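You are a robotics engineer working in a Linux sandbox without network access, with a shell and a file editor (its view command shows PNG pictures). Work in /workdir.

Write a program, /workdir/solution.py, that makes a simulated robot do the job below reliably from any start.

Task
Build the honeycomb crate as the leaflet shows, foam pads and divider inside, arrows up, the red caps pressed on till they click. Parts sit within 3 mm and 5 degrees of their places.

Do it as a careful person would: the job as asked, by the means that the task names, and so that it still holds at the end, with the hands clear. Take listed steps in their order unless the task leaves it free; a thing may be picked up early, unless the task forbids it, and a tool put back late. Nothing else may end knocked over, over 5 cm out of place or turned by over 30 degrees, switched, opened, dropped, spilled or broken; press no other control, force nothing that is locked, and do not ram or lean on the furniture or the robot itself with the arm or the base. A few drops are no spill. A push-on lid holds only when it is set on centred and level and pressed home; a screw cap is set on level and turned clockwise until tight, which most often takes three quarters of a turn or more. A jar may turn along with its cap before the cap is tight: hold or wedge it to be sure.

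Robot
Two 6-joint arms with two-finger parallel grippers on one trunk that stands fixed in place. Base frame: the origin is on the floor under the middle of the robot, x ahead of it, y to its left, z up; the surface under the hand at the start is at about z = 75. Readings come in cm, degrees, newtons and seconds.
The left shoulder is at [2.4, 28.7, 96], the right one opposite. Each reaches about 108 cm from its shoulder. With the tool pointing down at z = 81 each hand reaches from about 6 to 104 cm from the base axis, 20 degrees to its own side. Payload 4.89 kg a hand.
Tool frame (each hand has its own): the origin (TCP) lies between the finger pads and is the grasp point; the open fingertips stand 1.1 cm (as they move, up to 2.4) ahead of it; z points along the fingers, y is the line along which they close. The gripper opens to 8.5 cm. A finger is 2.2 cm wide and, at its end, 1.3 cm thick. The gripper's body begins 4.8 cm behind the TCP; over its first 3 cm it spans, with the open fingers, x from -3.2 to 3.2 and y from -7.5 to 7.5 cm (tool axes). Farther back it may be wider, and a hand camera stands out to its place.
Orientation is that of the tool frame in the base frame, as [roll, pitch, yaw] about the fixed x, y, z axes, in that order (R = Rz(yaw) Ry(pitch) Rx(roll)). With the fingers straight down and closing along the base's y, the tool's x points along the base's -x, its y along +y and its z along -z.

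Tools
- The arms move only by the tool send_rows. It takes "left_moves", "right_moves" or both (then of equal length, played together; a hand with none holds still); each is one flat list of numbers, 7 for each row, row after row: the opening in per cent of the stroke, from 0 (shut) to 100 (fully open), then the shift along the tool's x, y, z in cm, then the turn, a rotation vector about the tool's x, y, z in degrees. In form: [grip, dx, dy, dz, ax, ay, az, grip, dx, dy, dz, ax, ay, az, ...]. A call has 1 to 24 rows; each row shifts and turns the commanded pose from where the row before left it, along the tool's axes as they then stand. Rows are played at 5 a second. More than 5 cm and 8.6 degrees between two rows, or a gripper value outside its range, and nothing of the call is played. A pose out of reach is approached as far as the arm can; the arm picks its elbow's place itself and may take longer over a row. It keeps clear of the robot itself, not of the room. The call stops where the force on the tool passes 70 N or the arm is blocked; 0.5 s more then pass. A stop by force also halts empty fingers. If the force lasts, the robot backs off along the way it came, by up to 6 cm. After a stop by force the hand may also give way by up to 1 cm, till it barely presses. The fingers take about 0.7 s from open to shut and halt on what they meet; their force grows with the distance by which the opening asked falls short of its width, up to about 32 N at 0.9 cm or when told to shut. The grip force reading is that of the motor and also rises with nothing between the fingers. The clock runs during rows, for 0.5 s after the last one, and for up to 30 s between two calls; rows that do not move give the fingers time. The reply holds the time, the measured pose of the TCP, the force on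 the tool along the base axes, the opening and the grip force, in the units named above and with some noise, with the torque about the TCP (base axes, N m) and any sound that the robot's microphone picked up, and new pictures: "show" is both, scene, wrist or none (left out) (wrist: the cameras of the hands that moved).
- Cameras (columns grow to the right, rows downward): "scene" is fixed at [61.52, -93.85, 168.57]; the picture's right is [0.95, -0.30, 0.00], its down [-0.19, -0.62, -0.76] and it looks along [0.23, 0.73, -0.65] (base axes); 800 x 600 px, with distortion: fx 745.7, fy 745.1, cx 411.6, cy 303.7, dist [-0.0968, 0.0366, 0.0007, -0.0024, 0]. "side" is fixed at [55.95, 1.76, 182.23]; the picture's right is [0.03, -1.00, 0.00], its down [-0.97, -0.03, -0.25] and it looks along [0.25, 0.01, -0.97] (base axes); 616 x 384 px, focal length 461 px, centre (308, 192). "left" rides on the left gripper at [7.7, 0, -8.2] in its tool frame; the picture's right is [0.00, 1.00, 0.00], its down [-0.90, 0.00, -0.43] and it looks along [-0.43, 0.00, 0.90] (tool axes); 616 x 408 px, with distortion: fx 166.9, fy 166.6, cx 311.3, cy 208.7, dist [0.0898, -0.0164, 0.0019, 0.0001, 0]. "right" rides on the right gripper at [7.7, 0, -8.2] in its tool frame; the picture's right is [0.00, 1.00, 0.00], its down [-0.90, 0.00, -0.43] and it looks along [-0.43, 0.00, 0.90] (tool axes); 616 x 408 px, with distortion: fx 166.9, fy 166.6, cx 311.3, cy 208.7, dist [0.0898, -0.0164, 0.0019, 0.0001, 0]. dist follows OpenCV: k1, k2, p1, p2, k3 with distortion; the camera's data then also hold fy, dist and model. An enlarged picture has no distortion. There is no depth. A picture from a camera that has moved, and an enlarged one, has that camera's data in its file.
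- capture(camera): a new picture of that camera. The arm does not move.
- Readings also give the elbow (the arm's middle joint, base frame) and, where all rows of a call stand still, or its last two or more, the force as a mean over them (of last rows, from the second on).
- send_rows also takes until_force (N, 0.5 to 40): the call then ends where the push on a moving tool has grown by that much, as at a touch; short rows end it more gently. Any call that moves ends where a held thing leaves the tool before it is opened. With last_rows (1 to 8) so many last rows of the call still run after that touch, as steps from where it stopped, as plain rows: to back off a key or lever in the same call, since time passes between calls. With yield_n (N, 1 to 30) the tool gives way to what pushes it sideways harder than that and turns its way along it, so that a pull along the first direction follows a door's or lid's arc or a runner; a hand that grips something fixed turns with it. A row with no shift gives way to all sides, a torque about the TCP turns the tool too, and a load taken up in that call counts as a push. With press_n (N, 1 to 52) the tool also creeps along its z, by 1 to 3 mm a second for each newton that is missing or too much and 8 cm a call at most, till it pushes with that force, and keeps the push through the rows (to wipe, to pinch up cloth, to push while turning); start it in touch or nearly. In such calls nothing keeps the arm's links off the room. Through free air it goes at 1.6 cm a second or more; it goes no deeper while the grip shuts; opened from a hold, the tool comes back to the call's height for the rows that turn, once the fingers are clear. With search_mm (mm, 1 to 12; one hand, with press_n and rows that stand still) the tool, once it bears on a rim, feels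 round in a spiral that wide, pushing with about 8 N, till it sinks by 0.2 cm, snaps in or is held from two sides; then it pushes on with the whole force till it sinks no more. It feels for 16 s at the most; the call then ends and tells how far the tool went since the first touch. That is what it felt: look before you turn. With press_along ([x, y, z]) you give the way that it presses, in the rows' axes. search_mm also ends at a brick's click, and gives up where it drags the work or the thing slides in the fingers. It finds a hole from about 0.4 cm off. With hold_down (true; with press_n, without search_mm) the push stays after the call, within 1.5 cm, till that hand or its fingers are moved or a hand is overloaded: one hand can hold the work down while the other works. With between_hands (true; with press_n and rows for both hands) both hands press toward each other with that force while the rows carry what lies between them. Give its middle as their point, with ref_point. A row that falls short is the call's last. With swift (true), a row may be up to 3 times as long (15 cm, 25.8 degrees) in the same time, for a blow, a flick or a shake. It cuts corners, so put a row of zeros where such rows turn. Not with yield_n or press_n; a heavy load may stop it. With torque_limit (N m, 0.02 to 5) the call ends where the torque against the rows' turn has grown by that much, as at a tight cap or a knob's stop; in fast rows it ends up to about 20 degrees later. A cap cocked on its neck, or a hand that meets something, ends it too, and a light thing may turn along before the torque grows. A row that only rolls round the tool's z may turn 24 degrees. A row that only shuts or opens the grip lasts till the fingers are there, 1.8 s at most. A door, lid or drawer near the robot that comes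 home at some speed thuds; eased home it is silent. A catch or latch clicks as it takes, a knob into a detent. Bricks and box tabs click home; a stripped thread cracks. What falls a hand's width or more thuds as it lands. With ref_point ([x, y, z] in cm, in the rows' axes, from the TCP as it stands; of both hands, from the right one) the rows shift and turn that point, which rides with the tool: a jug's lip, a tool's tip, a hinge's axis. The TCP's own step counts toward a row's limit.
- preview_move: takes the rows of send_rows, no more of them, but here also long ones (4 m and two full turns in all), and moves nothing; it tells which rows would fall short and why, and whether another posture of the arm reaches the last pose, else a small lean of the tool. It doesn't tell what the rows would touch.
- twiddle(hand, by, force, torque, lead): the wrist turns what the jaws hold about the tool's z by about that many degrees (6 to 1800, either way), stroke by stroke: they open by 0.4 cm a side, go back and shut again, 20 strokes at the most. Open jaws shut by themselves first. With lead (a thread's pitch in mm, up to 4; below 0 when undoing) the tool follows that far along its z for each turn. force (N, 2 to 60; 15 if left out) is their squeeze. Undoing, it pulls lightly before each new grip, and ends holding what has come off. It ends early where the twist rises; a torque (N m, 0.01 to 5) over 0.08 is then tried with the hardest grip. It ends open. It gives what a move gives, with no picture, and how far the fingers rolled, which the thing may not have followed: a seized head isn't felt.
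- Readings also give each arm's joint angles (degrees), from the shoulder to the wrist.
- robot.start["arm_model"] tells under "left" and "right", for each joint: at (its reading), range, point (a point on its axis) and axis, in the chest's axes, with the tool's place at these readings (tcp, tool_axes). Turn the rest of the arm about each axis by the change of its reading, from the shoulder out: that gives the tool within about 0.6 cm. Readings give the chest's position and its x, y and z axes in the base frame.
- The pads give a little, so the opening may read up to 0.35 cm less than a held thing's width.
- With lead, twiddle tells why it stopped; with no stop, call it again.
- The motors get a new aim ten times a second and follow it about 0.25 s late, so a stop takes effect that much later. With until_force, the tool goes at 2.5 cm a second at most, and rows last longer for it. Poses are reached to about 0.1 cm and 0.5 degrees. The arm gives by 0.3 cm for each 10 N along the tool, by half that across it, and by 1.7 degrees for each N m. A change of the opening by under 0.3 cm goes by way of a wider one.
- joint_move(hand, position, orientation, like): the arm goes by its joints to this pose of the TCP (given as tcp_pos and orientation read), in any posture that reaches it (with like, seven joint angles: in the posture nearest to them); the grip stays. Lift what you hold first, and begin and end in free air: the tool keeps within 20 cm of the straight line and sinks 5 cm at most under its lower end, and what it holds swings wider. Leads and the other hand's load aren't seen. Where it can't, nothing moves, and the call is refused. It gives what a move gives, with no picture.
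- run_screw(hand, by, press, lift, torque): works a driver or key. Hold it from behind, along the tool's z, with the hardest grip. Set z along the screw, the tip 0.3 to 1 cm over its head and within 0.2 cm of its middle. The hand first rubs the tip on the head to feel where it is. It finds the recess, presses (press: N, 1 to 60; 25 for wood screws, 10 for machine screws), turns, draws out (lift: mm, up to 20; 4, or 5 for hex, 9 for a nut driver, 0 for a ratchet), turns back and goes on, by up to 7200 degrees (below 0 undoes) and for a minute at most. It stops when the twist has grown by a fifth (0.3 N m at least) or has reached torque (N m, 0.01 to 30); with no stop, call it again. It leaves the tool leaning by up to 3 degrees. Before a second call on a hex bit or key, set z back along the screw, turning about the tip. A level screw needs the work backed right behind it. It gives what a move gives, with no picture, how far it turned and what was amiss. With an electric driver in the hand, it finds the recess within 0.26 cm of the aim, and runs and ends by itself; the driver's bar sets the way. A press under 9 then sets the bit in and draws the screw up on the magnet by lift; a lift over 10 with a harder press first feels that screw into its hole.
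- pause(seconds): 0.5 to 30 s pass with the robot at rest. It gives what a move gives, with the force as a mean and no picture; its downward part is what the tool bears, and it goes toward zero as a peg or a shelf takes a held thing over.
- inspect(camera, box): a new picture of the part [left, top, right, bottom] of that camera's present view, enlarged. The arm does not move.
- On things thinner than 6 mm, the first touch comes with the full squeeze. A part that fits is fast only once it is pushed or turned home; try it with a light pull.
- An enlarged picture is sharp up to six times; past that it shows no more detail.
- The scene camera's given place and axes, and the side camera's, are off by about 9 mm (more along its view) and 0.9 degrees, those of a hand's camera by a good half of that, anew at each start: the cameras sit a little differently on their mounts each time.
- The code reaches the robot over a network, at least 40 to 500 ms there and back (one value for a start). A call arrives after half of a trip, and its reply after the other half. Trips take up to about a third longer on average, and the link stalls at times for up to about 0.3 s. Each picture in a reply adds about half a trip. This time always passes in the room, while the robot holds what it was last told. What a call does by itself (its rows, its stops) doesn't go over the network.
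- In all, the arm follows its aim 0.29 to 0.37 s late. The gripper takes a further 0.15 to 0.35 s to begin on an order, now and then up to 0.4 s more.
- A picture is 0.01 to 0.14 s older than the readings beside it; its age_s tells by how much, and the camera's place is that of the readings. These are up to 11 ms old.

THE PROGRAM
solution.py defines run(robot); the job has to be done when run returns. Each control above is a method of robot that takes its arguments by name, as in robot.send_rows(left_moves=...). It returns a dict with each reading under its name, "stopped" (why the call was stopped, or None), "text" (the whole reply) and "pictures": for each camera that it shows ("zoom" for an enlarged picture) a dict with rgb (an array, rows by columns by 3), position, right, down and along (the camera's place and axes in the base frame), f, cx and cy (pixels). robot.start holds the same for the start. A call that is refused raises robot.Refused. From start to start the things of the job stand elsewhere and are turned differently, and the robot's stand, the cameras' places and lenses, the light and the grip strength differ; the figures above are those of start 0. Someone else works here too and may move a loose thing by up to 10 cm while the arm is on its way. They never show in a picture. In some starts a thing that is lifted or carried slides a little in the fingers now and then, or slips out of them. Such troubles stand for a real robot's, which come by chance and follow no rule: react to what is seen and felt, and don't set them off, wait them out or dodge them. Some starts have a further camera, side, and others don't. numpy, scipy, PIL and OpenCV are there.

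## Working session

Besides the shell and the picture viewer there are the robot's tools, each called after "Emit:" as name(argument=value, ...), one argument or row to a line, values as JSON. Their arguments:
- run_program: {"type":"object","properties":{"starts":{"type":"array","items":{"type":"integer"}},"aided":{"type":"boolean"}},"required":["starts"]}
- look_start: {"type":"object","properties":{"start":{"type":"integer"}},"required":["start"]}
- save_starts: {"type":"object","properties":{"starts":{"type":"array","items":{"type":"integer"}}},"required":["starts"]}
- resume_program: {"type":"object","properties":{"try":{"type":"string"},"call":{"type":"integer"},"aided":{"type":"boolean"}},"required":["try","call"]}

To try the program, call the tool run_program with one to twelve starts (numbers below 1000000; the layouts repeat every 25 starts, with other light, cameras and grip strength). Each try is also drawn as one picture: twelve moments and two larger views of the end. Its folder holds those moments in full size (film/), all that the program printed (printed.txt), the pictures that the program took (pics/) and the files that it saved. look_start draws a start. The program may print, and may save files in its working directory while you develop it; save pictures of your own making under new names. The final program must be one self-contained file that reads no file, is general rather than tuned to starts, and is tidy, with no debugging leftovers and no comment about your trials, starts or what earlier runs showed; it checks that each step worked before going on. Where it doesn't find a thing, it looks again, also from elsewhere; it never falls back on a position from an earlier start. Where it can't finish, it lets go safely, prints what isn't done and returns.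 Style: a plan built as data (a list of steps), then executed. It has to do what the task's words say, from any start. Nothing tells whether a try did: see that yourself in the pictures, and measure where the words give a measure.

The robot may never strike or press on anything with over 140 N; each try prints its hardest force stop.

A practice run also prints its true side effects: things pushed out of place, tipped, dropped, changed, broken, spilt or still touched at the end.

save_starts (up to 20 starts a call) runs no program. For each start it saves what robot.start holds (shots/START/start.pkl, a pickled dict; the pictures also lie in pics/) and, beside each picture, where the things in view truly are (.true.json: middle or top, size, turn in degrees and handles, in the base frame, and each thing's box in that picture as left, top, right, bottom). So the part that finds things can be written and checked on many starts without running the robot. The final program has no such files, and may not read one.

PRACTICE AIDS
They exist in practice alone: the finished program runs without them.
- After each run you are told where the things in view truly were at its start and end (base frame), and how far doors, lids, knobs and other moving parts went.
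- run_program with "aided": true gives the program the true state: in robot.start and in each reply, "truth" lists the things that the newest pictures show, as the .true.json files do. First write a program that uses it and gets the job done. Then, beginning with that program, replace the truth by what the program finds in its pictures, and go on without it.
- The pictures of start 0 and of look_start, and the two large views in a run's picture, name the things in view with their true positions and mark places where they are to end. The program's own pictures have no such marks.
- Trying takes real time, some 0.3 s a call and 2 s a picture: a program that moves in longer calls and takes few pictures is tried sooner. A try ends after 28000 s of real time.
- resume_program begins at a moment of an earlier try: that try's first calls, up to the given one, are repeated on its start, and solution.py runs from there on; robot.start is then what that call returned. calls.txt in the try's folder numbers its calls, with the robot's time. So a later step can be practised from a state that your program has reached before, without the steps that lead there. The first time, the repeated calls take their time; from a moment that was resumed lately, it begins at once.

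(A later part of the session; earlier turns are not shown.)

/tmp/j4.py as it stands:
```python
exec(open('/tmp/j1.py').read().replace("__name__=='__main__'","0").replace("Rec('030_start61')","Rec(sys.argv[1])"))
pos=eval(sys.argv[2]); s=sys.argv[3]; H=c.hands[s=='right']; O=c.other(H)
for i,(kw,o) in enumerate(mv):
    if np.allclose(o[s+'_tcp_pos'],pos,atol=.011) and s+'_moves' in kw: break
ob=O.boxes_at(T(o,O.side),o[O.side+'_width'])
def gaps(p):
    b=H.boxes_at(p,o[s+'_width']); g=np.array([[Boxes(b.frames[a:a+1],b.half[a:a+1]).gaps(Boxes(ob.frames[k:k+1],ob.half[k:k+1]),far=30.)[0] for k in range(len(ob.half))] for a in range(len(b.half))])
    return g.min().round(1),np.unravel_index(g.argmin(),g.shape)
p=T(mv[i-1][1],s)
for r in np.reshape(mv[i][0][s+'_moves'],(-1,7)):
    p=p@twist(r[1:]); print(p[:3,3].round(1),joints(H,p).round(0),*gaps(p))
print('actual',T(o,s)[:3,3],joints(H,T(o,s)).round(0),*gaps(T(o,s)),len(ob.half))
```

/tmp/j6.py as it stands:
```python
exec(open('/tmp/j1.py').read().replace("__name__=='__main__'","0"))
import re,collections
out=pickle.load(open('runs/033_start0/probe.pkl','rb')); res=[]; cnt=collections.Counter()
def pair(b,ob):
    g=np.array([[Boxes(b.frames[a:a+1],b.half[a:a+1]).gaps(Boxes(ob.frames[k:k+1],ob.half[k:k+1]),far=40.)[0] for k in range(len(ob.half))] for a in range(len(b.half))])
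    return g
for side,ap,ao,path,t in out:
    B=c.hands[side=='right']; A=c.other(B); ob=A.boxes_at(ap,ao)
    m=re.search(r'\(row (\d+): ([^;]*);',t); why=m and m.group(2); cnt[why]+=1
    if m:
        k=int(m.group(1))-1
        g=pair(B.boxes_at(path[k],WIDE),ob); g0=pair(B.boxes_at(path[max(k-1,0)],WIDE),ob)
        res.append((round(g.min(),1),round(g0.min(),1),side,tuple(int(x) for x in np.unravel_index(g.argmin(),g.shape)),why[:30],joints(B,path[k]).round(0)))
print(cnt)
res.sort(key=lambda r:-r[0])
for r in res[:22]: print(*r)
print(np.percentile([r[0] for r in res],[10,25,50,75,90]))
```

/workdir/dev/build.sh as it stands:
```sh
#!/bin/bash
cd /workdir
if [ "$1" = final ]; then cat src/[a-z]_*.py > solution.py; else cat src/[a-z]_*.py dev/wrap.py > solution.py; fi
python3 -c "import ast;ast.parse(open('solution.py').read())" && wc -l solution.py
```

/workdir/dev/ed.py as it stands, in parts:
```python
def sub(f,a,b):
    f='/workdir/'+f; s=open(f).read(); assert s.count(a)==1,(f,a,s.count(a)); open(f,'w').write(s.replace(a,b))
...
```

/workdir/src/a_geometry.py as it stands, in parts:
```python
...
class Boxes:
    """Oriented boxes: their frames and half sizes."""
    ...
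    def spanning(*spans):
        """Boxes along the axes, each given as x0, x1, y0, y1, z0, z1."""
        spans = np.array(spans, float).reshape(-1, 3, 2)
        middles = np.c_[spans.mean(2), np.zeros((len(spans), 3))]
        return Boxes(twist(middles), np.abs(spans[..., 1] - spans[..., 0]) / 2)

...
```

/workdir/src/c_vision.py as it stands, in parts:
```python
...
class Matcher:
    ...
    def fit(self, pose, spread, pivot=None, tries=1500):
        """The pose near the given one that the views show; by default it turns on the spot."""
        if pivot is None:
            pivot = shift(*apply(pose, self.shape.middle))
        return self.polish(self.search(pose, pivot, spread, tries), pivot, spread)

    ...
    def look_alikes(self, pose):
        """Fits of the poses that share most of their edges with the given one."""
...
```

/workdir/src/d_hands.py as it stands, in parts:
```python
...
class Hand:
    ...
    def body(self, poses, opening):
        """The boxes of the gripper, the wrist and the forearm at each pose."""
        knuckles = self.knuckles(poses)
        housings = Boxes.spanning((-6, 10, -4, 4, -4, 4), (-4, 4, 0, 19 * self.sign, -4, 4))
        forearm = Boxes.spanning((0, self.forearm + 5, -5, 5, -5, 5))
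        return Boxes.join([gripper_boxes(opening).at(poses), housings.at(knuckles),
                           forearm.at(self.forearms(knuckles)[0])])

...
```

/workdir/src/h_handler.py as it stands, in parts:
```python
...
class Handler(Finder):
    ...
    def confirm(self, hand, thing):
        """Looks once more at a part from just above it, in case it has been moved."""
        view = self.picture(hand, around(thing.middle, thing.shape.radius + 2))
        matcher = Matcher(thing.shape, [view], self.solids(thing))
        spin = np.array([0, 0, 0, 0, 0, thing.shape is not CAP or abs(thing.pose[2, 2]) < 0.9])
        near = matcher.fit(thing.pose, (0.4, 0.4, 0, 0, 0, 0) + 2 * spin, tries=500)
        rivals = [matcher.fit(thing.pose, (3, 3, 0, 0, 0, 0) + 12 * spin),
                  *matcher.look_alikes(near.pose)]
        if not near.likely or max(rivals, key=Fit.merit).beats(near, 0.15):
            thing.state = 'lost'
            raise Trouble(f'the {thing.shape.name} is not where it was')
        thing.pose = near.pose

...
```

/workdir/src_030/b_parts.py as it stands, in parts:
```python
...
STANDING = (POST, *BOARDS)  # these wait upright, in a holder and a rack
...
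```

```bash
cd /workdir; python3 - <<'E'
exec(open('/workdir/dev/ed.py').read())
sub('src/d_hands.py',"""        forearm = Boxes.spanning((0, self.forearm + 5, -5, 5, -5, 5))
""","""        forearm = Boxes.spanning((0, self.forearm + 5, -5, 5, -5, 5),
                                 (self.forearm - 7, self.forearm + 7, 0, -21 * self.sign, -7, 7))
""")
sub('src/d_hands.py',"the gripper, the wrist and the forearm at each pose","the gripper, the wrist, the forearm and the elbow at each pose")
sub('src/h_handler.py',"""        rivals = [matcher.fit(thing.pose, (3, 3, 0, 0, 0, 0) + 12 * spin),
                  *matcher.look_alikes(near.pose)]
""","""        rivals = matcher.look_alikes(near.pose)
        if thing.shape not in STANDING:
            rivals.append(matcher.fit(thing.pose, (3, 3, 0, 0, 0, 0) + 12 * spin))
""")
E
python3 /tmp/j4.py 031_start64 "[61.15,-15.65,109.91]" left | sed 's/np.int64//g' | tail -20 | head -9;  python3 /tmp/j6.py | tail -1; dev/lg.sh 031_start64 640 700 | grep -v " r1 \|fit" | cut -c1-110 | head -50
```

```text
[ 65.2 -15.  113.1] [ 35.  31.  63. 122.  28.  87.  23.  11.] 3.4 ((0), (3))
[ 64.5 -15.1 112.5] [ 38.  31.  65. 125.  29.  80.  17.  12.] 3.8 ((0), (3))
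[ 63.7 -15.3 111.9] [ 40.  31.  67. 127.  30.  74.  11.  12.] 4.2 ((0), (3))
[ 62.9 -15.4 111.3] [ 42.  32.  67. 128.  29.  67.   5.  10.] 4.6 ((0), (3))
[ 62.2 -15.5 110.7] [ 45.  33.  67. 128.  28.  61.  -2.   8.] 2.4 ((12), (18))
[ 61.4 -15.7 110.1] [ 47.  34.  67. 127.  26.  55.  -9.   6.] -0.2 ((12), (18))
[ 60.6 -15.8 109.5] [ 48.  36.  65. 123.  22.  49. -17.   4.] -2.3 ((12), (18))
[ 59.9 -16.  108.9] [ 50.  38.  63. 118.  17.  43. -26.   3.] -2.6 ((12), (18))
[ 59.1 -16.1 108.2] [ 52.  40.  60. 111.  10.  39. -36.   2.] -4.2 ((15), (18))
[-3.9  -2.65 -1.7  -0.95 -0.4 ]
640 R r24 [70.0,-26.17,97.59] [-179.6,24.0,-114.3] w=8.47 [0.5 0.3 0.7] 
641 R r7 [70.2,-27.22,97.54] [-179.9,23.7,-79.9] w=8.47 [0.6 0.4 0.4] 
643 R r13 [55.51,-15.69,112.71] [-179.8,34.9,-134.7] w=8.47 [-0.2 0.3 0.6] 
644 L r15 [75.99,3.76,102.07] [-179.6,12.2,160.1] w=8.51 [-0.6 0.4 -0.5] 
646 L r16 [72.15,-1.14,106.95] [-180.0,23.9,-120.1] w=8.51 [-0.7 0.4 -0.1] 
648 L r24 [77.05,7.39,106.85] [-179.8,24.3,94.6] w=8.51 [-0.5 0.4 0.1] 
649 L r7 [78.34,9.46,106.79] [-179.9,24.1,60.3] w=8.51 [-0.7 -0.2 0.1] 
651 L r15 [55.5,23.59,112.53] [-179.9,35.4,135.1] w=8.51 [-0.8 0. -0.1] 
652 R r13 [69.7,-21.77,91.69] [179.8,-10.2,-89.9] w=2.03 [-0.6 0.2 -0.1] 
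653 R r4 10 [69.68,-21.79,90.12] [179.8,-10.1,-90.0] w=2.03 [ 0.2 -0.3 -0.4] 
655 R r9 6 [69.7,-21.8,85.99] [179.8,-10.2,-90.0] w=2.03 [ 0.1 -0.6 -0.1] 
658 R r6 20 [69.67,-21.78,88.6] [179.8,-10.1,-90.0] w=1.0 [ 0.6 0.9 -0.7] 
## HANDOVER short wall from R
659 L r13 [52.01,32.02,108.04] [-179.8,-0.1,-180.0] w=8.51 [1.1 0.2 0.1] 
660 R r24 [69.65,-21.28,102.64] [157.8,-14.6,152.1] w=1.0 [ 1. -0.9 0.3] 
661 R r22 [69.84,-20.7,106.12] [-124.4,11.5,29.4] w=1.0 [-0.2 0.1 -0.6] 
662 L r21 [62.78,-16.27,118.97] [-179.5,35.9,-179.6] w=8.51 [-0.6 -0.1 -0.2] 
664 L r13 [69.08,-16.51,114.52] [-179.8,24.2,120.5] w=8.51 [0.2 0. 0.3] 
 hold short wall True 0.14 0.3 
667 L r24 [54.23,-14.32,107.37] [-72.8,-19.1,-117.8] w=2.39 [0.1 0.9 0.5] 
668 L r4 [52.73,-14.11,106.22] [-70.0,-30.9,-112.3] w=2.39 [ 0.1 0.7 -1.1] 
669 L r16 10 [52.89,-14.18,98.84] [-70.0,-30.8,-112.3] w=2.39 [1. 0.4 0.2] 
671 L r18 6 [61.07,-15.74,101.27] [-70.0,-30.8,-112.3] w=2.39 [ 0.6 0.2 -0.4] 
675 R r19 10 [74.29,-26.59,111.05] [-124.6,12.0,29.3] w=2.01 [-0.3 0.7 -0.3] 
676 R r24 [62.1,-19.78,112.6] [138.6,-22.7,153.3] w=8.53 [ 0.8 0.9 -0.2] 
677 R r16 [55.55,-15.61,112.63] [179.9,35.1,-134.9] w=8.53 [-0.1 0.3 -0.7] 
## now L width 1.01 tool [ 4.94 0. -0.83 0. -30. 0. ]
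## HANDOVER short wall from L
678 R r13 [52.0,-32.03,107.9] [179.7,0.1,180.0] w=8.53 [-1.2 0.5 0.4] 
679 L r20 [69.66,12.53,106.43] [-145.2,-31.5,-166.6] w=1.01 [ 1. -0.2 -0.1] 
680 R r18 [67.33,5.6,117.57] [-180.0,24.2,-119.9] w=8.53 [ 1. 0.1 -0.5] 
682 R r24 [66.31,3.87,112.61] [177.5,-8.2,99.3] w=8.53 [-0.1 0.1 -0.1] 
683 R r8 [66.05,3.34,111.06] [179.8,-0.1,60.0] w=8.53 [ 0.7 0. -0.1] 
 hold short wall True 0.13 0.5 
686 R r18 [56.88,0.07,104.6] [75.2,-60.3,139.8] w=2.0 [-0.3 0.5 0.7] 
687 R r9 10 [56.9,0.1,100.17] [75.3,-60.3,139.7] w=2.0 [ 0.1 0.2 -0.5] 
689 R r18 6 [63.85,5.37,101.26] [75.3,-60.3,139.7] w=2.0 [ 0.3 -0.6 0.7] 
695 L r18 10 [72.22,18.47,112.66] [-145.3,-31.5,-166.6] w=2.01 [-0.2 0.2 0.3] 
696 L r17 [55.55,23.5,112.68] [-180.0,34.7,135.4] w=8.51 [ 0.1 0.1 -0.3] 
## now R width 0.99 tool [ 3.06 -0. 9.47 180. 15. -0. ]
697 R r24 [72.18,14.52,106.71] [179.9,15.0,179.9] w=0.99 [ 0.4 0.7 -0.7] 
698 R r10 10 [72.25,14.61,102.22] [179.9,15.0,179.9] w=0.99 [-0.6 0.1 -0.3] 
 hold short wall True 0.08 0.6 
```

```bash
cd /workdir; dev/build.sh; echo "_DROP={'long wall':0.45,'short wall':0.45,'divider':0.45,'post':0.25,'lid':0.3,'pad':0.15,'cap':0.08}" >> solution.py; cat dev/drop.py >> solution.py
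```

```text
2515 solution.py
```

Emit:
run_program(
  starts=[68,69,70,71,72,73,74,75,76,77,78,79],
  aided=true,
)

```text
start 68: the program ran to its end; ended at 2164 s after 894 calls; force stops 0; side effects: none; picture: runs/035_start68/film.png
truly, at the start (base frame, cm): corner post middle [90.5, -16.0, 82.1], turned -90.0 degrees; corner post middle [90.5, -20.0, 82.1], turned 0.0 degrees; corner post middle [89.5, -25.0, 82.1], turned 90.0 degrees; corner post middle [89.5, -31.0, 82.1], turned 180.0 degrees; short wall middle [66.4, -24.5, 80.8], turned -90.0 degrees; short wall middle [69.7, -24.5, 80.8], turned -90.0 degrees; white divider middle [73.0, -24.5, 80.0], turned -90.0 degrees; long wall middle [76.3, -24.5, 80.8], turned -90.0 degrees; long wall middle [79.6, -24.5, 80.8], turned -90.0 degrees; foam pad middle [87.9, 28.0, 76.0], turned -77.0 degrees; foam pad middle [97.7, 28.9, 76.0], turned -86.0 degrees; crate lid middle [72.8, 34.4, 77.2], turned -91.0 degrees; corner cap middle [89.8, 16.3, 75.9], turned 3.0 degrees; corner cap middle [90.1, 10.1, 75.9], turned 25.0 degrees; corner cap middle [92.3, 0.5, 75.9], turned 0.0 degrees; corner cap middle [89.9, -5.7, 75.9], turned -16.0 degrees
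truly, at the end (base frame, cm): corner post middle [81.8, 13.9, 86.6], turned -180.0 degrees; corner post middle [68.6, -6.1, 86.6], turned 0.0 degrees; corner post middle [81.9, -6.0, 86.6], turned 90.0 degrees; corner post middle [68.5, 13.9, 86.6], turned -90.0 degrees; short wall middle [65.4, -26.8, 77.6], turned -20.0 degrees; short wall middle [74.5, -19.8, 77.5], turned -88.0 degrees; white divider middle [75.2, 3.9, 84.5], turned -90.0 degrees; long wall middle [82.4, 3.9, 85.3], turned -90.0 degrees; long wall middle [68.0, 3.9, 85.3], turned -90.0 degrees; foam pad middle [78.9, 4.0, 81.3], turned -90.0 degrees; foam pad middle [71.8, 3.8, 81.3], turned -90.0 degrees; crate lid middle [75.2, 4.0, 92.5], turned -90.0 degrees; corner cap middle [68.0, 14.4, 92.7], turned -5.0 degrees; corner cap middle [68.0, -6.6, 92.7], turned 78.0 degrees; corner cap middle [82.4, 14.4, 92.7], turned -10.0 degrees; corner cap middle [82.4, -6.6, 92.7], turned -20.0 degrees
the pad slipped out of the fingers; trying again
the post slipped out of the fingers; trying again
the fingers did not get hold of the post; trying again
  #459 right [72.97, -24.21, 106.52] [ 0.5 -0.2  0.5]  ['heard: thud']
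the divider slipped out of the fingers; trying again
Stopped: no hand can get at the short wall
Stopped: no hand can get at the short wall
calls 894 pictures 237 cpu 320 clock 2163.6 wall 1967 threads 2

start 69: the program ran to its end; ended at 900 s after 392 calls; force stops 0; side effects: none; picture: runs/035_start69/film.png
truly, at the start (base frame, cm): corner post middle [90.5, -16.0, 82.1], turned -90.0 degrees; corner post middle [90.5, -20.0, 82.1], turned 0.0 degrees; corner post middle [89.5, -25.0, 82.1], turned 90.0 degrees; corner post middle [89.5, -31.0, 82.1], turned 180.0 degrees; short wall middle [66.4, -24.5, 80.8], turned -90.0 degrees; short wall middle [69.7, -24.5, 80.8], turned -90.0 degrees; white divider middle [73.0, -24.5, 80.0], turned -90.0 degrees; long wall middle [76.3, -24.5, 80.8], turned -90.0 degrees; long wall middle [79.6, -24.5, 80.8], turned -90.0 degrees; foam pad middle [89.5, 31.0, 76.0], turned -82.0 degrees; foam pad middle [97.7, 31.9, 76.0], turned -89.0 degrees; crate lid middle [74.3, 35.2, 77.2], turned -92.0 degrees; corner cap middle [92.8, 16.8, 75.9], turned -39.0 degrees; corner cap middle [95.5, 11.1, 75.9], turned -13.0 degrees; corner cap middle [93.3, 5.6, 75.9], turned -3.0 degrees; corner cap middle [98.7, 5.0, 75.9], turned -6.0 degrees
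truly, at the end (base frame, cm): corner post middle [81.8, 14.1, 86.6], turned -179.0 degrees; corner post middle [68.5, -5.8, 86.6], turned 0.0 degrees; corner post middle [85.0, -20.1, 76.5], turned -97.0 degrees; corner post middle [68.5, 14.1, 86.6], turned -90.0 degrees; short wall middle [66.4, -24.5, 80.8], turned -90.0 degrees; short wall middle [69.7, -24.5, 80.8], turned -90.0 degrees; white divider middle [73.0, -24.5, 80.0], turned -90.0 degrees; long wall middle [76.3, -24.5, 80.8], turned -90.0 degrees; long wall middle [79.6, -24.5, 80.8], turned -90.0 degrees; foam pad middle [78.8, 4.0, 81.3], turned -90.0 degrees; foam pad middle [71.4, 4.1, 81.3], turned -90.0 degrees; crate lid middle [74.3, 35.2, 77.2], turned -92.0 degrees; corner cap middle [89.0, 32.9, 75.9], turned -43.0 degrees; corner cap middle [88.1, 26.9, 75.9], turned -9.0 degrees; corner cap middle [90.1, 39.8, 75.9], turned 54.0 degrees; corner cap middle [95.2, 29.9, 75.9], turned -1.0 degrees
the pad slipped out of the fingers; trying again
the fingers did not get hold of the cap; trying again
  #323 right [84.45, -0.26, 97.84] [-0.1  0.   0.3]  ['heard: thud, thud']
the post slipped out of the fingers; trying again
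no hand can get at the post; trying again
Stopped: no hand can get at the post
calls 392 pictures 123 cpu 195 clock 899.8 wall 1104 threads 2

start 70: the program ran to its end; ended at 677 s after 319 calls; force stops 0; side effects: none; picture: runs/035_start70/film.png
truly, at the start (base frame, cm): corner post middle [90.5, -16.0, 82.1], turned -90.0 degrees; corner post middle [90.5, -20.0, 82.1], turned 0.0 degrees; corner post middle [89.5, -25.0, 82.1], turned 90.0 degrees; corner post middle [89.5, -31.0, 82.1], turned 180.0 degrees; short wall middle [66.4, -24.5, 80.8], turned -90.0 degrees; short wall middle [69.7, -24.5, 80.8], turned -90.0 degrees; white divider middle [73.0, -24.5, 80.0], turned -90.0 degrees; long wall middle [76.3, -24.5, 80.8], turned -90.0 degrees; long wall middle [79.6, -24.5, 80.8], turned -90.0 degrees; foam pad middle [90.7, 32.6, 76.0], turned -90.0 degrees; foam pad middle [97.8, 33.4, 76.0], turned -93.0 degrees; crate lid middle [74.8, 34.5, 77.2], turned -85.0 degrees; corner cap middle [90.8, 13.3, 75.9], turned 9.0 degrees; corner cap middle [91.3, 6.2, 75.9], turned -26.0 degrees; corner cap middle [95.3, 0.5, 75.9], turned 11.0 degrees; corner cap middle [92.6, -7.9, 75.9], turned 38.0 degrees
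truly, at the end (base frame, cm): corner post middle [76.3, -11.8, 76.5], turned -91.0 degrees; corner post middle [68.5, -5.9, 86.6], turned 0.0 degrees; corner post middle [81.8, 14.0, 86.6], turned -180.0 degrees; corner post middle [68.5, 14.0, 86.6], turned -90.0 degrees; short wall middle [66.4, -24.5, 80.8], turned -90.0 degrees; short wall middle [69.7, -24.5, 80.8], turned -90.0 degrees; white divider middle [73.0, -24.5, 80.0], turned -90.0 degrees; long wall middle [76.3, -24.5, 80.8], turned -90.0 degrees; long wall middle [79.6, -24.5, 80.8], turned -90.0 degrees; foam pad middle [79.0, 4.1, 81.3], turned -90.0 degrees; foam pad middle [71.4, 4.1, 81.3], turned -90.0 degrees; crate lid middle [74.8, 34.5, 77.2], turned -85.0 degrees; corner cap middle [89.2, 36.0, 75.9], turned -2.0 degrees; corner cap middle [89.3, 29.0, 75.9], turned -33.0 degrees; corner cap middle [91.2, 41.9, 75.9], turned 65.0 degrees; corner cap middle [95.2, 27.0, 75.9], turned 46.0 degrees
  #73 left [85.22, 19.26, 89.38] [ 0.1  0.2 -0.3] stopped in row 11 (left hand): the held thing left the tool; the comma []
the pad slipped out of the fingers; trying again
  #281 right [85.28, -9.97, 94.13] [-0.3 -0.3 -0.1]  ['heard: thud']
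the post slipped out of the fingers; trying again
no hand can get at the post; trying again
Stopped: no hand can get at the post
calls 319 pictures 91 cpu 129 clock 676.9 wall 873 threads 2

start 71: the program ran to its end; ended at 769 s after 325 calls; force stops 0; side effects: none; picture: runs/035_start71/film.png
truly, at the start (base frame, cm): corner post middle [90.5, -16.0, 82.1], turned -90.0 degrees; corner post middle [90.5, -20.0, 82.1], turned 0.0 degrees; corner post middle [89.5, -25.0, 82.1], turned 90.0 degrees; corner post middle [89.5, -31.0, 82.1], turned 180.0 degrees; short wall middle [66.4, -24.5, 80.8], turned -90.0 degrees; short wall middle [69.7, -24.5, 80.8], turned -90.0 degrees; white divider middle [73.0, -24.5, 80.0], turned -90.0 degrees; long wall middle [76.3, -24.5, 80.8], turned -90.0 degrees; long wall middle [79.6, -24.5, 80.8], turned -90.0 degrees; foam pad middle [89.7, 35.8, 76.0], turned -94.0 degrees; foam pad middle [98.2, 33.2, 76.0], turned -89.0 degrees; crate lid middle [75.1, 38.1, 77.2], turned -87.0 degrees; corner cap middle [92.7, 19.4, 75.9], turned -9.0 degrees; corner cap middle [92.4, 8.9, 75.9], turned 23.0 degrees; corner cap middle [92.7, 2.6, 75.9], turned -21.0 degrees; corner cap middle [91.3, -7.9, 75.9], turned 25.0 degrees
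truly, at the end (base frame, cm): corner post middle [81.7, 14.0, 86.6], turned 180.0 degrees; corner post middle [70.1, -15.9, 78.5], turned 102.0 degrees; corner post middle [68.5, -5.9, 86.6], turned 1.0 degrees; corner post middle [68.4, 14.0, 86.6], turned -90.0 degrees; short wall middle [66.4, -24.5, 80.8], turned -90.0 degrees; short wall middle [69.6, -26.3, 80.8], turned -90.0 degrees; white divider middle [73.0, -24.7, 80.0], turned -90.0 degrees; long wall middle [76.3, -24.5, 80.8], turned -90.0 degrees; long wall middle [79.6, -24.5, 80.8], turned -90.0 degrees; foam pad middle [78.7, 4.0, 81.3], turned -91.0 degrees; foam pad middle [71.3, 4.0, 81.3], turned -90.0 degrees; crate lid middle [75.1, 38.1, 77.2], turned -87.0 degrees; corner cap middle [89.3, 36.0, 75.9], turned 5.0 degrees; corner cap middle [90.2, 29.9, 75.9], turned 13.0 degrees; corner cap middle [89.2, 42.8, 75.9], turned 63.0 degrees; corner cap middle [95.2, 36.9, 75.9], turned 93.0 degrees
the post slipped out of the fingers; trying again
the post slipped out of the fingers; trying again
no hand can get at the post; trying again
no hand can get at the post; trying again
no hand can get at the post; trying again
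Stopped: no hand can get at the post
calls 325 pictures 93 cpu 159 clock 768.5 wall 966 threads 2

start 72: the program ran to its end; ended at 3038 s after 1238 calls; force stops 0; side effects: none; picture: runs/035_start72/film.png
truly, at the start (base frame, cm): corner post middle [90.5, -16.0, 82.1], turned -90.0 degrees; corner post middle [90.5, -20.0, 82.1], turned 0.0 degrees; corner post middle [89.5, -25.0, 82.1], turned 90.0 degrees; corner post middle [89.5, -31.0, 82.1], turned 180.0 degrees; short wall middle [66.4, -24.5, 80.8], turned -90.0 degrees; short wall middle [69.7, -24.5, 80.8], turned -90.0 degrees; white divider middle [73.0, -24.5, 80.0], turned -90.0 degrees; long wall middle [76.3, -24.5, 80.8], turned -90.0 degrees; long wall middle [79.6, -24.5, 80.8], turned -90.0 degrees; foam pad middle [89.5, 33.9, 76.0], turned -87.0 degrees; foam pad middle [97.0, 31.0, 76.0], turned -90.0 degrees; crate lid middle [73.8, 36.0, 77.2], turned -90.0 degrees; corner cap middle [91.0, 13.8, 75.9], turned 10.0 degrees; corner cap middle [93.6, 7.8, 75.9], turned 1.0 degrees; corner cap middle [95.7, 1.7, 75.9], turned -20.0 degrees; corner cap middle [94.2, -4.1, 75.9], turned -9.0 degrees
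truly, at the end (base frame, cm): corner post middle [81.8, -5.9, 86.6], turned 90.0 degrees; corner post middle [68.5, -5.9, 86.6], turned 1.0 degrees; corner post middle [81.8, 14.1, 86.6], turned 179.0 degrees; corner post middle [68.4, 14.0, 86.6], turned -90.0 degrees; short wall middle [71.5, -10.8, 79.1], turned 6.0 degrees; short wall middle [75.0, 14.6, 85.3], turned -180.0 degrees; white divider middle [75.1, 4.1, 84.5], turned -90.0 degrees; long wall middle [82.4, 4.1, 87.2], turned -90.0 degrees; long wall middle [90.4, 5.7, 78.7], turned -180.0 degrees; foam pad middle [78.4, 3.9, 81.3], turned -90.0 degrees; foam pad middle [71.3, 4.1, 81.3], turned -90.0 degrees; crate lid middle [73.8, 36.0, 77.2], turned -90.0 degrees; corner cap middle [88.1, 34.0, 75.9], turned -1.0 degrees; corner cap middle [88.1, 27.0, 75.9], turned -8.0 degrees; corner cap middle [90.3, 40.0, 75.9], turned 34.0 degrees; corner cap middle [93.2, 31.0, 75.9], turned -2.0 degrees
the pad slipped out of the fingers; trying again
  #265 right [87.14, -3.85, 98.75] [ 0.6  0.1 -0.6]  ['heard: thud']
the post slipped out of the fingers; trying again
the divider slipped out of the fingers; trying again
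the fingers did not get hold of the pad; trying again
Stopped: too many attempts have failed
Stopped: no hand can get at the long wall
Stopped: no hand can get at the short wall
Stopped: no hand can get at the pad
calls 1238 pictures 305 cpu 435 clock 3037.8 wall 2665 threads 2

start 73: the program ran to its end; ended at 1790 s after 738 calls; force stops 0; side effects: none; picture: runs/035_start73/film.png
truly, at the start (base frame, cm): corner post middle [90.5, -16.0, 82.1], turned -90.0 degrees; corner post middle [90.5, -20.0, 82.1], turned 0.0 degrees; corner post middle [89.5, -25.0, 82.1], turned 90.0 degrees; corner post middle [89.5, -31.0, 82.1], turned 180.0 degrees; short wall middle [66.4, -24.5, 80.8], turned -90.0 degrees; short wall middle [69.7, -24.5, 80.8], turned -90.0 degrees; white divider middle [73.0, -24.5, 80.0], turned -90.0 degrees; long wall middle [76.3, -24.5, 80.8], turned -90.0 degrees; long wall middle [79.6, -24.5, 80.8], turned -90.0 degrees; foam pad middle [86.8, 30.4, 76.0], turned -87.0 degrees; foam pad middle [95.9, 32.0, 76.0], turned -79.0 degrees; crate lid middle [73.2, 34.3, 77.2], turned -90.0 degrees; corner cap middle [89.8, 16.2, 75.9], turned -13.0 degrees; corner cap middle [91.3, 9.3, 75.9], turned 8.0 degrees; corner cap middle [91.6, 3.3, 75.9], turned -19.0 degrees; corner cap middle [97.0, -4.0, 75.9], turned -33.0 degrees
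truly, at the end (base frame, cm): corner post middle [81.9, -6.0, 86.6], turned 92.0 degrees; corner post middle [68.7, -6.1, 86.6], turned 1.0 degrees; corner post middle [81.8, 13.9, 86.6], turned -178.0 degrees; corner post middle [68.5, 13.8, 86.6], turned -90.0 degrees; short wall middle [74.9, -14.4, 77.5], turned -174.0 degrees; short wall middle [75.1, 14.4, 85.3], turned -180.0 degrees; white divider middle [75.2, 3.9, 84.5], turned -90.0 degrees; long wall middle [68.0, 3.8, 85.3], turned -89.0 degrees; long wall middle [82.4, 4.0, 85.3], turned -90.0 degrees; foam pad middle [78.8, 3.9, 81.3], turned -89.0 degrees; foam pad middle [71.5, 3.9, 81.3], turned -89.0 degrees; crate lid middle [75.3, 3.9, 92.5], turned -89.0 degrees; corner cap middle [67.9, 14.4, 92.7], turned -20.0 degrees; corner cap middle [68.1, -6.6, 92.7], turned 90.0 degrees; corner cap middle [82.3, 14.5, 92.7], turned -14.0 degrees; corner cap middle [82.5, -6.5, 92.7], turned 5.0 degrees
the pad slipped out of the fingers; trying again
the cap slipped out of the fingers; trying again
the divider slipped out of the fingers; trying again
the long wall slipped out of the fingers; trying again
  #585 right [72.74, -6.72, 109.96] [-0.1  0.3 -0.3]  ['heard: thud']
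Stopped: no hand can get at the short wall
calls 738 pictures 187 cpu 254 clock 1790.2 wall 1711 threads 2

start 74: the program ran to its end; ended at 1475 s after 667 calls; force stops 0; side effects: none; picture: runs/035_start74/film.png
truly, at the start (base frame, cm): corner post middle [90.5, -16.0, 82.1], turned -90.0 degrees; corner post middle [90.5, -20.0, 82.1], turned 0.0 degrees; corner post middle [89.5, -25.0, 82.1], turned 90.0 degrees; corner post middle [89.5, -31.0, 82.1], turned 180.0 degrees; short wall middle [66.4, -24.5, 80.8], turned -90.0 degrees; short wall middle [69.7, -24.5, 80.8], turned -90.0 degrees; white divider middle [73.0, -24.5, 80.0], turned -90.0 degrees; long wall middle [76.3, -24.5, 80.8], turned -90.0 degrees; long wall middle [79.6, -24.5, 80.8], turned -90.0 degrees; foam pad middle [89.0, 31.0, 76.0], turned -90.0 degrees; foam pad middle [97.0, 36.3, 76.0], turned -80.0 degrees; crate lid middle [75.5, 36.1, 77.2], turned -92.0 degrees; corner cap middle [91.0, 17.6, 75.9], turned -4.0 degrees; corner cap middle [96.4, 0.5, 75.9], turned 0.0 degrees; corner cap middle [91.4, 12.1, 75.9], turned -23.0 degrees; corner cap middle [91.2, -0.1, 75.9], turned 22.0 degrees
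truly, at the end (base frame, cm): corner post middle [81.9, 13.9, 86.6], turned 180.0 degrees; corner post middle [68.5, -6.0, 86.6], turned 0.0 degrees; corner post middle [81.8, -6.1, 86.6], turned 90.0 degrees; corner post middle [68.6, 13.9, 86.6], turned -89.0 degrees; short wall middle [66.4, -24.4, 80.8], turned -90.0 degrees; short wall middle [75.2, -6.6, 85.3], turned 180.0 degrees; white divider middle [75.2, 3.9, 84.5], turned -90.0 degrees; long wall middle [68.0, 3.9, 85.3], turned -90.0 degrees; long wall middle [82.4, 3.9, 85.3], turned -90.0 degrees; foam pad middle [78.9, 3.8, 81.3], turned -90.0 degrees; foam pad middle [71.5, 4.0, 81.3], turned -90.0 degrees; crate lid middle [75.3, 4.0, 92.5], turned -90.0 degrees; corner cap middle [68.0, 14.4, 92.7], turned -11.0 degrees; corner cap middle [82.5, 14.4, 92.7], turned -10.0 degrees; corner cap middle [68.0, -6.6, 92.7], turned 2.0 degrees; corner cap middle [82.4, -6.6, 92.7], turned 17.0 degrees
the post slipped out of the fingers; trying again
  #341 right [73.86, -13.02, 98.48] [0.  0.  0.4]  ['heard: thud']
the divider slipped out of the fingers; trying again
the long wall slipped out of the fingers; trying again
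no hand can get at the short wall; trying again
Stopped: no hand can get at the short wall
calls 667 pictures 171 cpu 277 clock 1475.4 wall 1641 threads 2

start 75: the program ran to its end; ended at 2086 s after 849 calls; force stops 0; side effects: kd short0 on the floor; picture: runs/035_start75/film.png
truly, at the start (base frame, cm): corner post middle [90.5, -16.0, 82.1], turned -90.0 degrees; corner post middle [90.5, -20.0, 82.1], turned 0.0 degrees; corner post middle [89.5, -25.0, 82.1], turned 90.0 degrees; corner post middle [89.5, -31.0, 82.1], turned 180.0 degrees; short wall middle [66.4, -24.5, 80.8], turned -90.0 degrees; short wall middle [69.7, -24.5, 80.8], turned -90.0 degrees; white divider middle [73.0, -24.5, 80.0], turned -90.0 degrees; long wall middle [76.3, -24.5, 80.8], turned -90.0 degrees; long wall middle [79.6, -24.5, 80.8], turned -90.0 degrees; foam pad middle [89.0, 31.0, 76.0], turned -90.0 degrees; foam pad middle [97.9, 31.8, 76.0], turned -91.0 degrees; crate lid middle [75.2, 37.7, 77.2], turned -89.0 degrees; corner cap middle [91.2, 17.8, 75.9], turned -25.0 degrees; corner cap middle [91.8, 8.1, 75.9], turned -12.0 degrees; corner cap middle [91.0, 1.1, 75.9], turned 27.0 degrees; corner cap middle [93.0, -4.8, 75.9], turned 6.0 degrees
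truly, at the end (base frame, cm): corner post middle [81.8, 14.0, 86.6], turned -179.0 degrees; corner post middle [68.4, -5.9, 86.6], turned 1.0 degrees; corner post middle [81.7, -5.9, 86.6], turned 92.0 degrees; corner post middle [68.4, 14.1, 86.6], turned -90.0 degrees; short wall middle [34.0, 50.1, 0.5], turned -68.0 degrees; short wall middle [75.0, 14.6, 85.3], turned 180.0 degrees; white divider middle [75.1, 4.1, 84.5], turned -90.0 degrees; long wall middle [67.9, 4.1, 85.3], turned -90.0 degrees; long wall middle [82.3, 4.1, 85.3], turned -90.0 degrees; foam pad middle [78.9, 4.1, 81.3], turned -91.0 degrees; foam pad middle [71.3, 4.1, 81.3], turned -90.0 degrees; crate lid middle [75.1, 4.0, 92.5], turned -90.0 degrees; corner cap middle [67.9, 14.6, 92.7], turned -32.0 degrees; corner cap middle [67.9, -6.4, 92.7], turned 11.0 degrees; corner cap middle [82.3, 14.6, 92.7], turned 15.0 degrees; corner cap middle [82.3, -6.4, 92.7], turned 16.0 degrees
the cap is not where it was; trying again
the cap is not where it was; trying again
the cap is not where it was; trying again
  #493 right [70.08, -13.08, 105.44] [ 0.4 -0.5 -0.3]  ['heard: thud, thud, thud']
the short wall slipped out of the fingers; trying again
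Stopped: the short wall is not to be found
calls 849 pictures 257 cpu 468 clock 2085.7 wall 2104 threads 2

start 76: the program ran to its end; ended at 1105 s after 400 calls; force stops 0; side effects: none; picture: runs/035_start76/film.png
truly, at the start (base frame, cm): corner post middle [90.5, -16.0, 82.1], turned -90.0 degrees; corner post middle [90.5, -20.0, 82.1], turned 0.0 degrees; corner post middle [89.5, -25.0, 82.1], turned 90.0 degrees; corner post middle [89.5, -31.0, 82.1], turned 180.0 degrees; short wall middle [66.4, -24.5, 80.8], turned -90.0 degrees; short wall middle [69.7, -24.5, 80.8], turned -90.0 degrees; white divider middle [73.0, -24.5, 80.0], turned -90.0 degrees; long wall middle [76.3, -24.5, 80.8], turned -90.0 degrees; long wall middle [79.6, -24.5, 80.8], turned -90.0 degrees; foam pad middle [86.3, 30.6, 76.0], turned -86.0 degrees; foam pad middle [95.5, 36.4, 76.0], turned -96.0 degrees; crate lid middle [71.5, 33.5, 77.2], turned -92.0 degrees; corner cap middle [89.2, 17.2, 75.9], turned 23.0 degrees; corner cap middle [92.6, 7.7, 75.9], turned -3.0 degrees; corner cap middle [95.2, 0.3, 75.9], turned 7.0 degrees; corner cap middle [91.9, -7.3, 75.9], turned -17.0 degrees
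truly, at the end (base frame, cm): corner post middle [81.9, 13.9, 86.6], turned -180.0 degrees; corner post middle [68.6, -6.1, 86.6], turned 0.0 degrees; corner post middle [68.6, 13.9, 86.6], turned -90.0 degrees; corner post middle [80.7, -13.2, 76.3], turned 69.0 degrees; short wall middle [66.4, -24.5, 80.8], turned -90.0 degrees; short wall middle [69.7, -24.5, 80.8], turned -90.0 degrees; white divider middle [73.0, -24.5, 80.0], turned -90.0 degrees; long wall middle [76.3, -24.5, 80.8], turned -90.0 degrees; long wall middle [79.5, -24.7, 80.8], turned -90.0 degrees; foam pad middle [79.0, 3.9, 81.3], turned -90.0 degrees; foam pad middle [71.7, 3.9, 81.3], turned -89.0 degrees; crate lid middle [71.5, 33.5, 77.2], turned -92.0 degrees; corner cap middle [86.1, 33.9, 75.9], turned 10.0 degrees; corner cap middle [85.2, 27.0, 75.9], turned -11.0 degrees; corner cap middle [89.2, 40.0, 75.9], turned 62.0 degrees; corner cap middle [92.1, 27.9, 75.9], turned -10.0 degrees
the pad slipped out of the fingers; trying again
the pad slipped out of the fingers; trying again
  #256 right [78.18, -7.06, 98.95] [ 0.5  0.4 -0.2]  ['heard: thud']
the post slipped out of the fingers; trying again
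  #315 left [83.66, -3.87, 102.63] [-0.7  0.3 -0.6]  ['heard: thud']
Stopped: no hand can get at the post
calls 400 pictures 114 cpu 242 clock 1104.9 wall 1277 threads 2

start 77: the program ran to its end; ended at 2193 s after 749 calls; force stops 0; side effects: none; picture: runs/035_start77/film.png
truly, at the start (base frame, cm): corner post middle [90.5, -16.0, 82.1], turned -90.0 degrees; corner post middle [90.5, -20.0, 82.1], turned 0.0 degrees; corner post middle [89.5, -25.0, 82.1], turned 90.0 degrees; corner post middle [89.5, -31.0, 82.1], turned 180.0 degrees; short wall middle [66.4, -24.5, 80.8], turned -90.0 degrees; short wall middle [69.7, -24.5, 80.8], turned -90.0 degrees; white divider middle [73.0, -24.5, 80.0], turned -90.0 degrees; long wall middle [76.3, -24.5, 80.8], turned -90.0 degrees; long wall middle [79.6, -24.5, 80.8], turned -90.0 degrees; foam pad middle [88.8, 35.3, 76.0], turned -92.0 degrees; foam pad middle [97.1, 30.4, 76.0], turned -87.0 degrees; crate lid middle [74.6, 37.6, 77.2], turned -87.0 degrees; corner cap middle [96.3, 13.4, 75.9], turned -24.0 degrees; corner cap middle [96.1, 2.3, 75.9], turned -12.0 degrees; corner cap middle [89.5, 3.1, 75.9], turned -7.0 degrees; corner cap middle [91.1, -8.4, 75.9], turned 17.0 degrees
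truly, at the end (base frame, cm): corner post middle [81.5, -5.3, 86.6], turned 70.0 degrees; corner post middle [68.9, -0.6, 86.7], turned -19.0 degrees; corner post middle [88.4, 13.3, 86.6], turned 163.0 degrees; corner post middle [75.9, 17.9, 86.6], turned -110.0 degrees; short wall middle [66.4, -24.5, 80.8], turned -90.0 degrees; short wall middle [69.7, -24.5, 80.8], turned -90.0 degrees; white divider middle [78.6, 6.6, 84.6], turned -110.0 degrees; long wall middle [90.9, -10.3, 77.0], turned 63.0 degrees; long wall middle [74.5, -8.3, 82.7], turned -85.0 degrees; foam pad middle [82.2, 5.2, 81.3], turned -110.0 degrees; foam pad middle [75.6, 7.6, 81.3], turned -109.0 degrees; crate lid middle [74.6, 37.6, 77.2], turned -87.0 degrees; corner cap middle [89.1, 37.0, 75.9], turned -6.0 degrees; corner cap middle [91.1, 43.4, 75.9], turned 72.0 degrees; corner cap middle [89.1, 27.1, 75.9], turned -12.0 degrees; corner cap middle [94.1, 31.1, 75.9], turned 25.0 degrees
  #160 left [90.86, 42.43, 78.5] [-2.7 -4.7 24.4]  []
the post slipped out of the fingers; trying again
  #255 right [85.06, -5.71, 98.82] [ 0.  -0.2 -0.4]  ['heard: thud']
the post slipped out of the fingers; trying again
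the divider slipped out of the fingers; trying again
Stopped: no hand can get at the pad
calls 749 pictures 222 cpu 540 clock 2192.9 wall 2122 threads 2

start 78: the program ran to its end; ended at 1511 s after 679 calls; force stops 0; side effects: none; picture: runs/035_start78/film.png
truly, at the start (base frame, cm): corner post middle [90.5, -16.0, 82.1], turned -90.0 degrees; corner post middle [90.5, -20.0, 82.1], turned 0.0 degrees; corner post middle [89.5, -25.0, 82.1], turned 90.0 degrees; corner post middle [89.5, -31.0, 82.1], turned 180.0 degrees; short wall middle [66.4, -24.5, 80.8], turned -90.0 degrees; short wall middle [69.7, -24.5, 80.8], turned -90.0 degrees; white divider middle [73.0, -24.5, 80.0], turned -90.0 degrees; long wall middle [76.3, -24.5, 80.8], turned -90.0 degrees; long wall middle [79.6, -24.5, 80.8], turned -90.0 degrees; foam pad middle [87.2, 35.3, 76.0], turned -78.0 degrees; foam pad middle [97.1, 36.6, 76.0], turned -93.0 degrees; crate lid middle [72.3, 37.4, 77.2], turned -90.0 degrees; corner cap middle [90.4, 15.6, 75.9], turned -29.0 degrees; corner cap middle [95.2, 7.3, 75.9], turned 7.0 degrees; corner cap middle [90.1, 8.5, 75.9], turned -20.0 degrees; corner cap middle [92.3, -1.1, 75.9], turned 2.0 degrees
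truly, at the end (base frame, cm): corner post middle [81.9, 13.8, 86.6], turned -178.0 degrees; corner post middle [68.6, -6.0, 86.6], turned -2.0 degrees; corner post middle [81.9, -6.1, 86.6], turned 91.0 degrees; corner post middle [68.6, 13.9, 86.6], turned -90.0 degrees; short wall middle [66.4, -24.4, 80.8], turned -90.0 degrees; short wall middle [75.2, -6.7, 85.3], turned 0.0 degrees; white divider middle [75.3, 3.8, 84.5], turned -90.0 degrees; long wall middle [68.1, 3.9, 85.3], turned -90.0 degrees; long wall middle [82.5, 3.9, 85.3], turned -90.0 degrees; foam pad middle [79.1, 3.9, 81.3], turned -90.0 degrees; foam pad middle [71.7, 3.9, 81.3], turned -90.0 degrees; crate lid middle [75.2, 4.0, 92.5], turned -90.0 degrees; corner cap middle [82.5, 14.4, 92.7], turned -39.0 degrees; corner cap middle [82.5, -6.6, 92.7], turned 2.0 degrees; corner cap middle [68.1, 14.4, 92.7], turned -26.0 degrees; corner cap middle [68.1, -6.6, 92.7], turned 18.0 degrees
the cap slipped out of the fingers; trying again
  #240 right [87.21, -18.7, 97.72] [ 0.6 -2.3 -1.9] stopped in row 9 (right hand): the held thing left the tool; the comma []
the post slipped out of the fingers; trying again
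  #317 right [74.0, -13.04, 102.93] [ 0.  -0.3  0.4]  ['heard: thud']
the divider slipped out of the fingers; trying again
Stopped: no hand can get at the short wall
calls 679 pictures 191 cpu 216 clock 1510.7 wall 1531 threads 2

start 79: the program ran to its end; ended at 2052 s after 705 calls; force stops 0; side effects: none; picture: runs/035_start79/film.png
truly, at the start (base frame, cm): corner post middle [90.5, -16.0, 82.1], turned -90.0 degrees; corner post middle [90.5, -20.0, 82.1], turned 0.0 degrees; corner post middle [89.5, -25.0, 82.1], turned 90.0 degrees; corner post middle [89.5, -31.0, 82.1], turned 180.0 degrees; short wall middle [66.4, -24.5, 80.8], turned -90.0 degrees; short wall middle [69.7, -24.5, 80.8], turned -90.0 degrees; white divider middle [73.0, -24.5, 80.0], turned -90.0 degrees; long wall middle [76.3, -24.5, 80.8], turned -90.0 degrees; long wall middle [79.6, -24.5, 80.8], turned -90.0 degrees; foam pad middle [89.7, 31.7, 76.0], turned -89.0 degrees; foam pad middle [97.5, 35.0, 76.0], turned -85.0 degrees; crate lid middle [75.1, 38.0, 77.2], turned -93.0 degrees; corner cap middle [96.1, 3.9, 75.9], turned 6.0 degrees; corner cap middle [91.1, 14.7, 75.9], turned -3.0 degrees; corner cap middle [90.2, 8.5, 75.9], turned -9.0 degrees; corner cap middle [89.6, -8.5, 75.9], turned -4.0 degrees
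truly, at the end (base frame, cm): corner post middle [68.5, 14.1, 86.6], turned -90.0 degrees; corner post middle [68.5, -5.9, 86.6], turned -3.0 degrees; corner post middle [81.8, 14.0, 86.6], turned 180.0 degrees; corner post middle [81.7, -5.9, 86.6], turned 90.0 degrees; short wall middle [66.4, -24.5, 80.8], turned -90.0 degrees; short wall middle [68.8, -24.5, 80.8], turned -90.0 degrees; white divider middle [75.1, 4.1, 84.5], turned -90.0 degrees; long wall middle [82.3, 4.1, 85.3], turned -90.0 degrees; long wall middle [68.0, 4.2, 85.3], turned -90.0 degrees; foam pad middle [78.9, 4.1, 81.3], turned -90.0 degrees; foam pad middle [71.5, 4.1, 81.3], turned -90.0 degrees; crate lid middle [75.2, 4.0, 92.5], turned -90.0 degrees; corner cap middle [82.3, 14.6, 92.7], turned 57.0 degrees; corner cap middle [82.3, -6.4, 92.7], turned -8.0 degrees; corner cap middle [67.9, 14.6, 92.7], turned -26.0 degrees; corner cap middle [67.9, -6.4, 92.7], turned -1.0 degrees
the cap slipped out of the fingers; trying again
the post slipped out of the fingers; trying again
there is no free way for the right hand; trying again
there is no free way for the right hand; trying again
there is no free way for the right hand; trying again
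Stopped: no hand can get at the short wall
Stopped: no hand can get at the short wall
calls 705 pictures 198 cpu 395 clock 2051.8 wall 2006 threads 2
```

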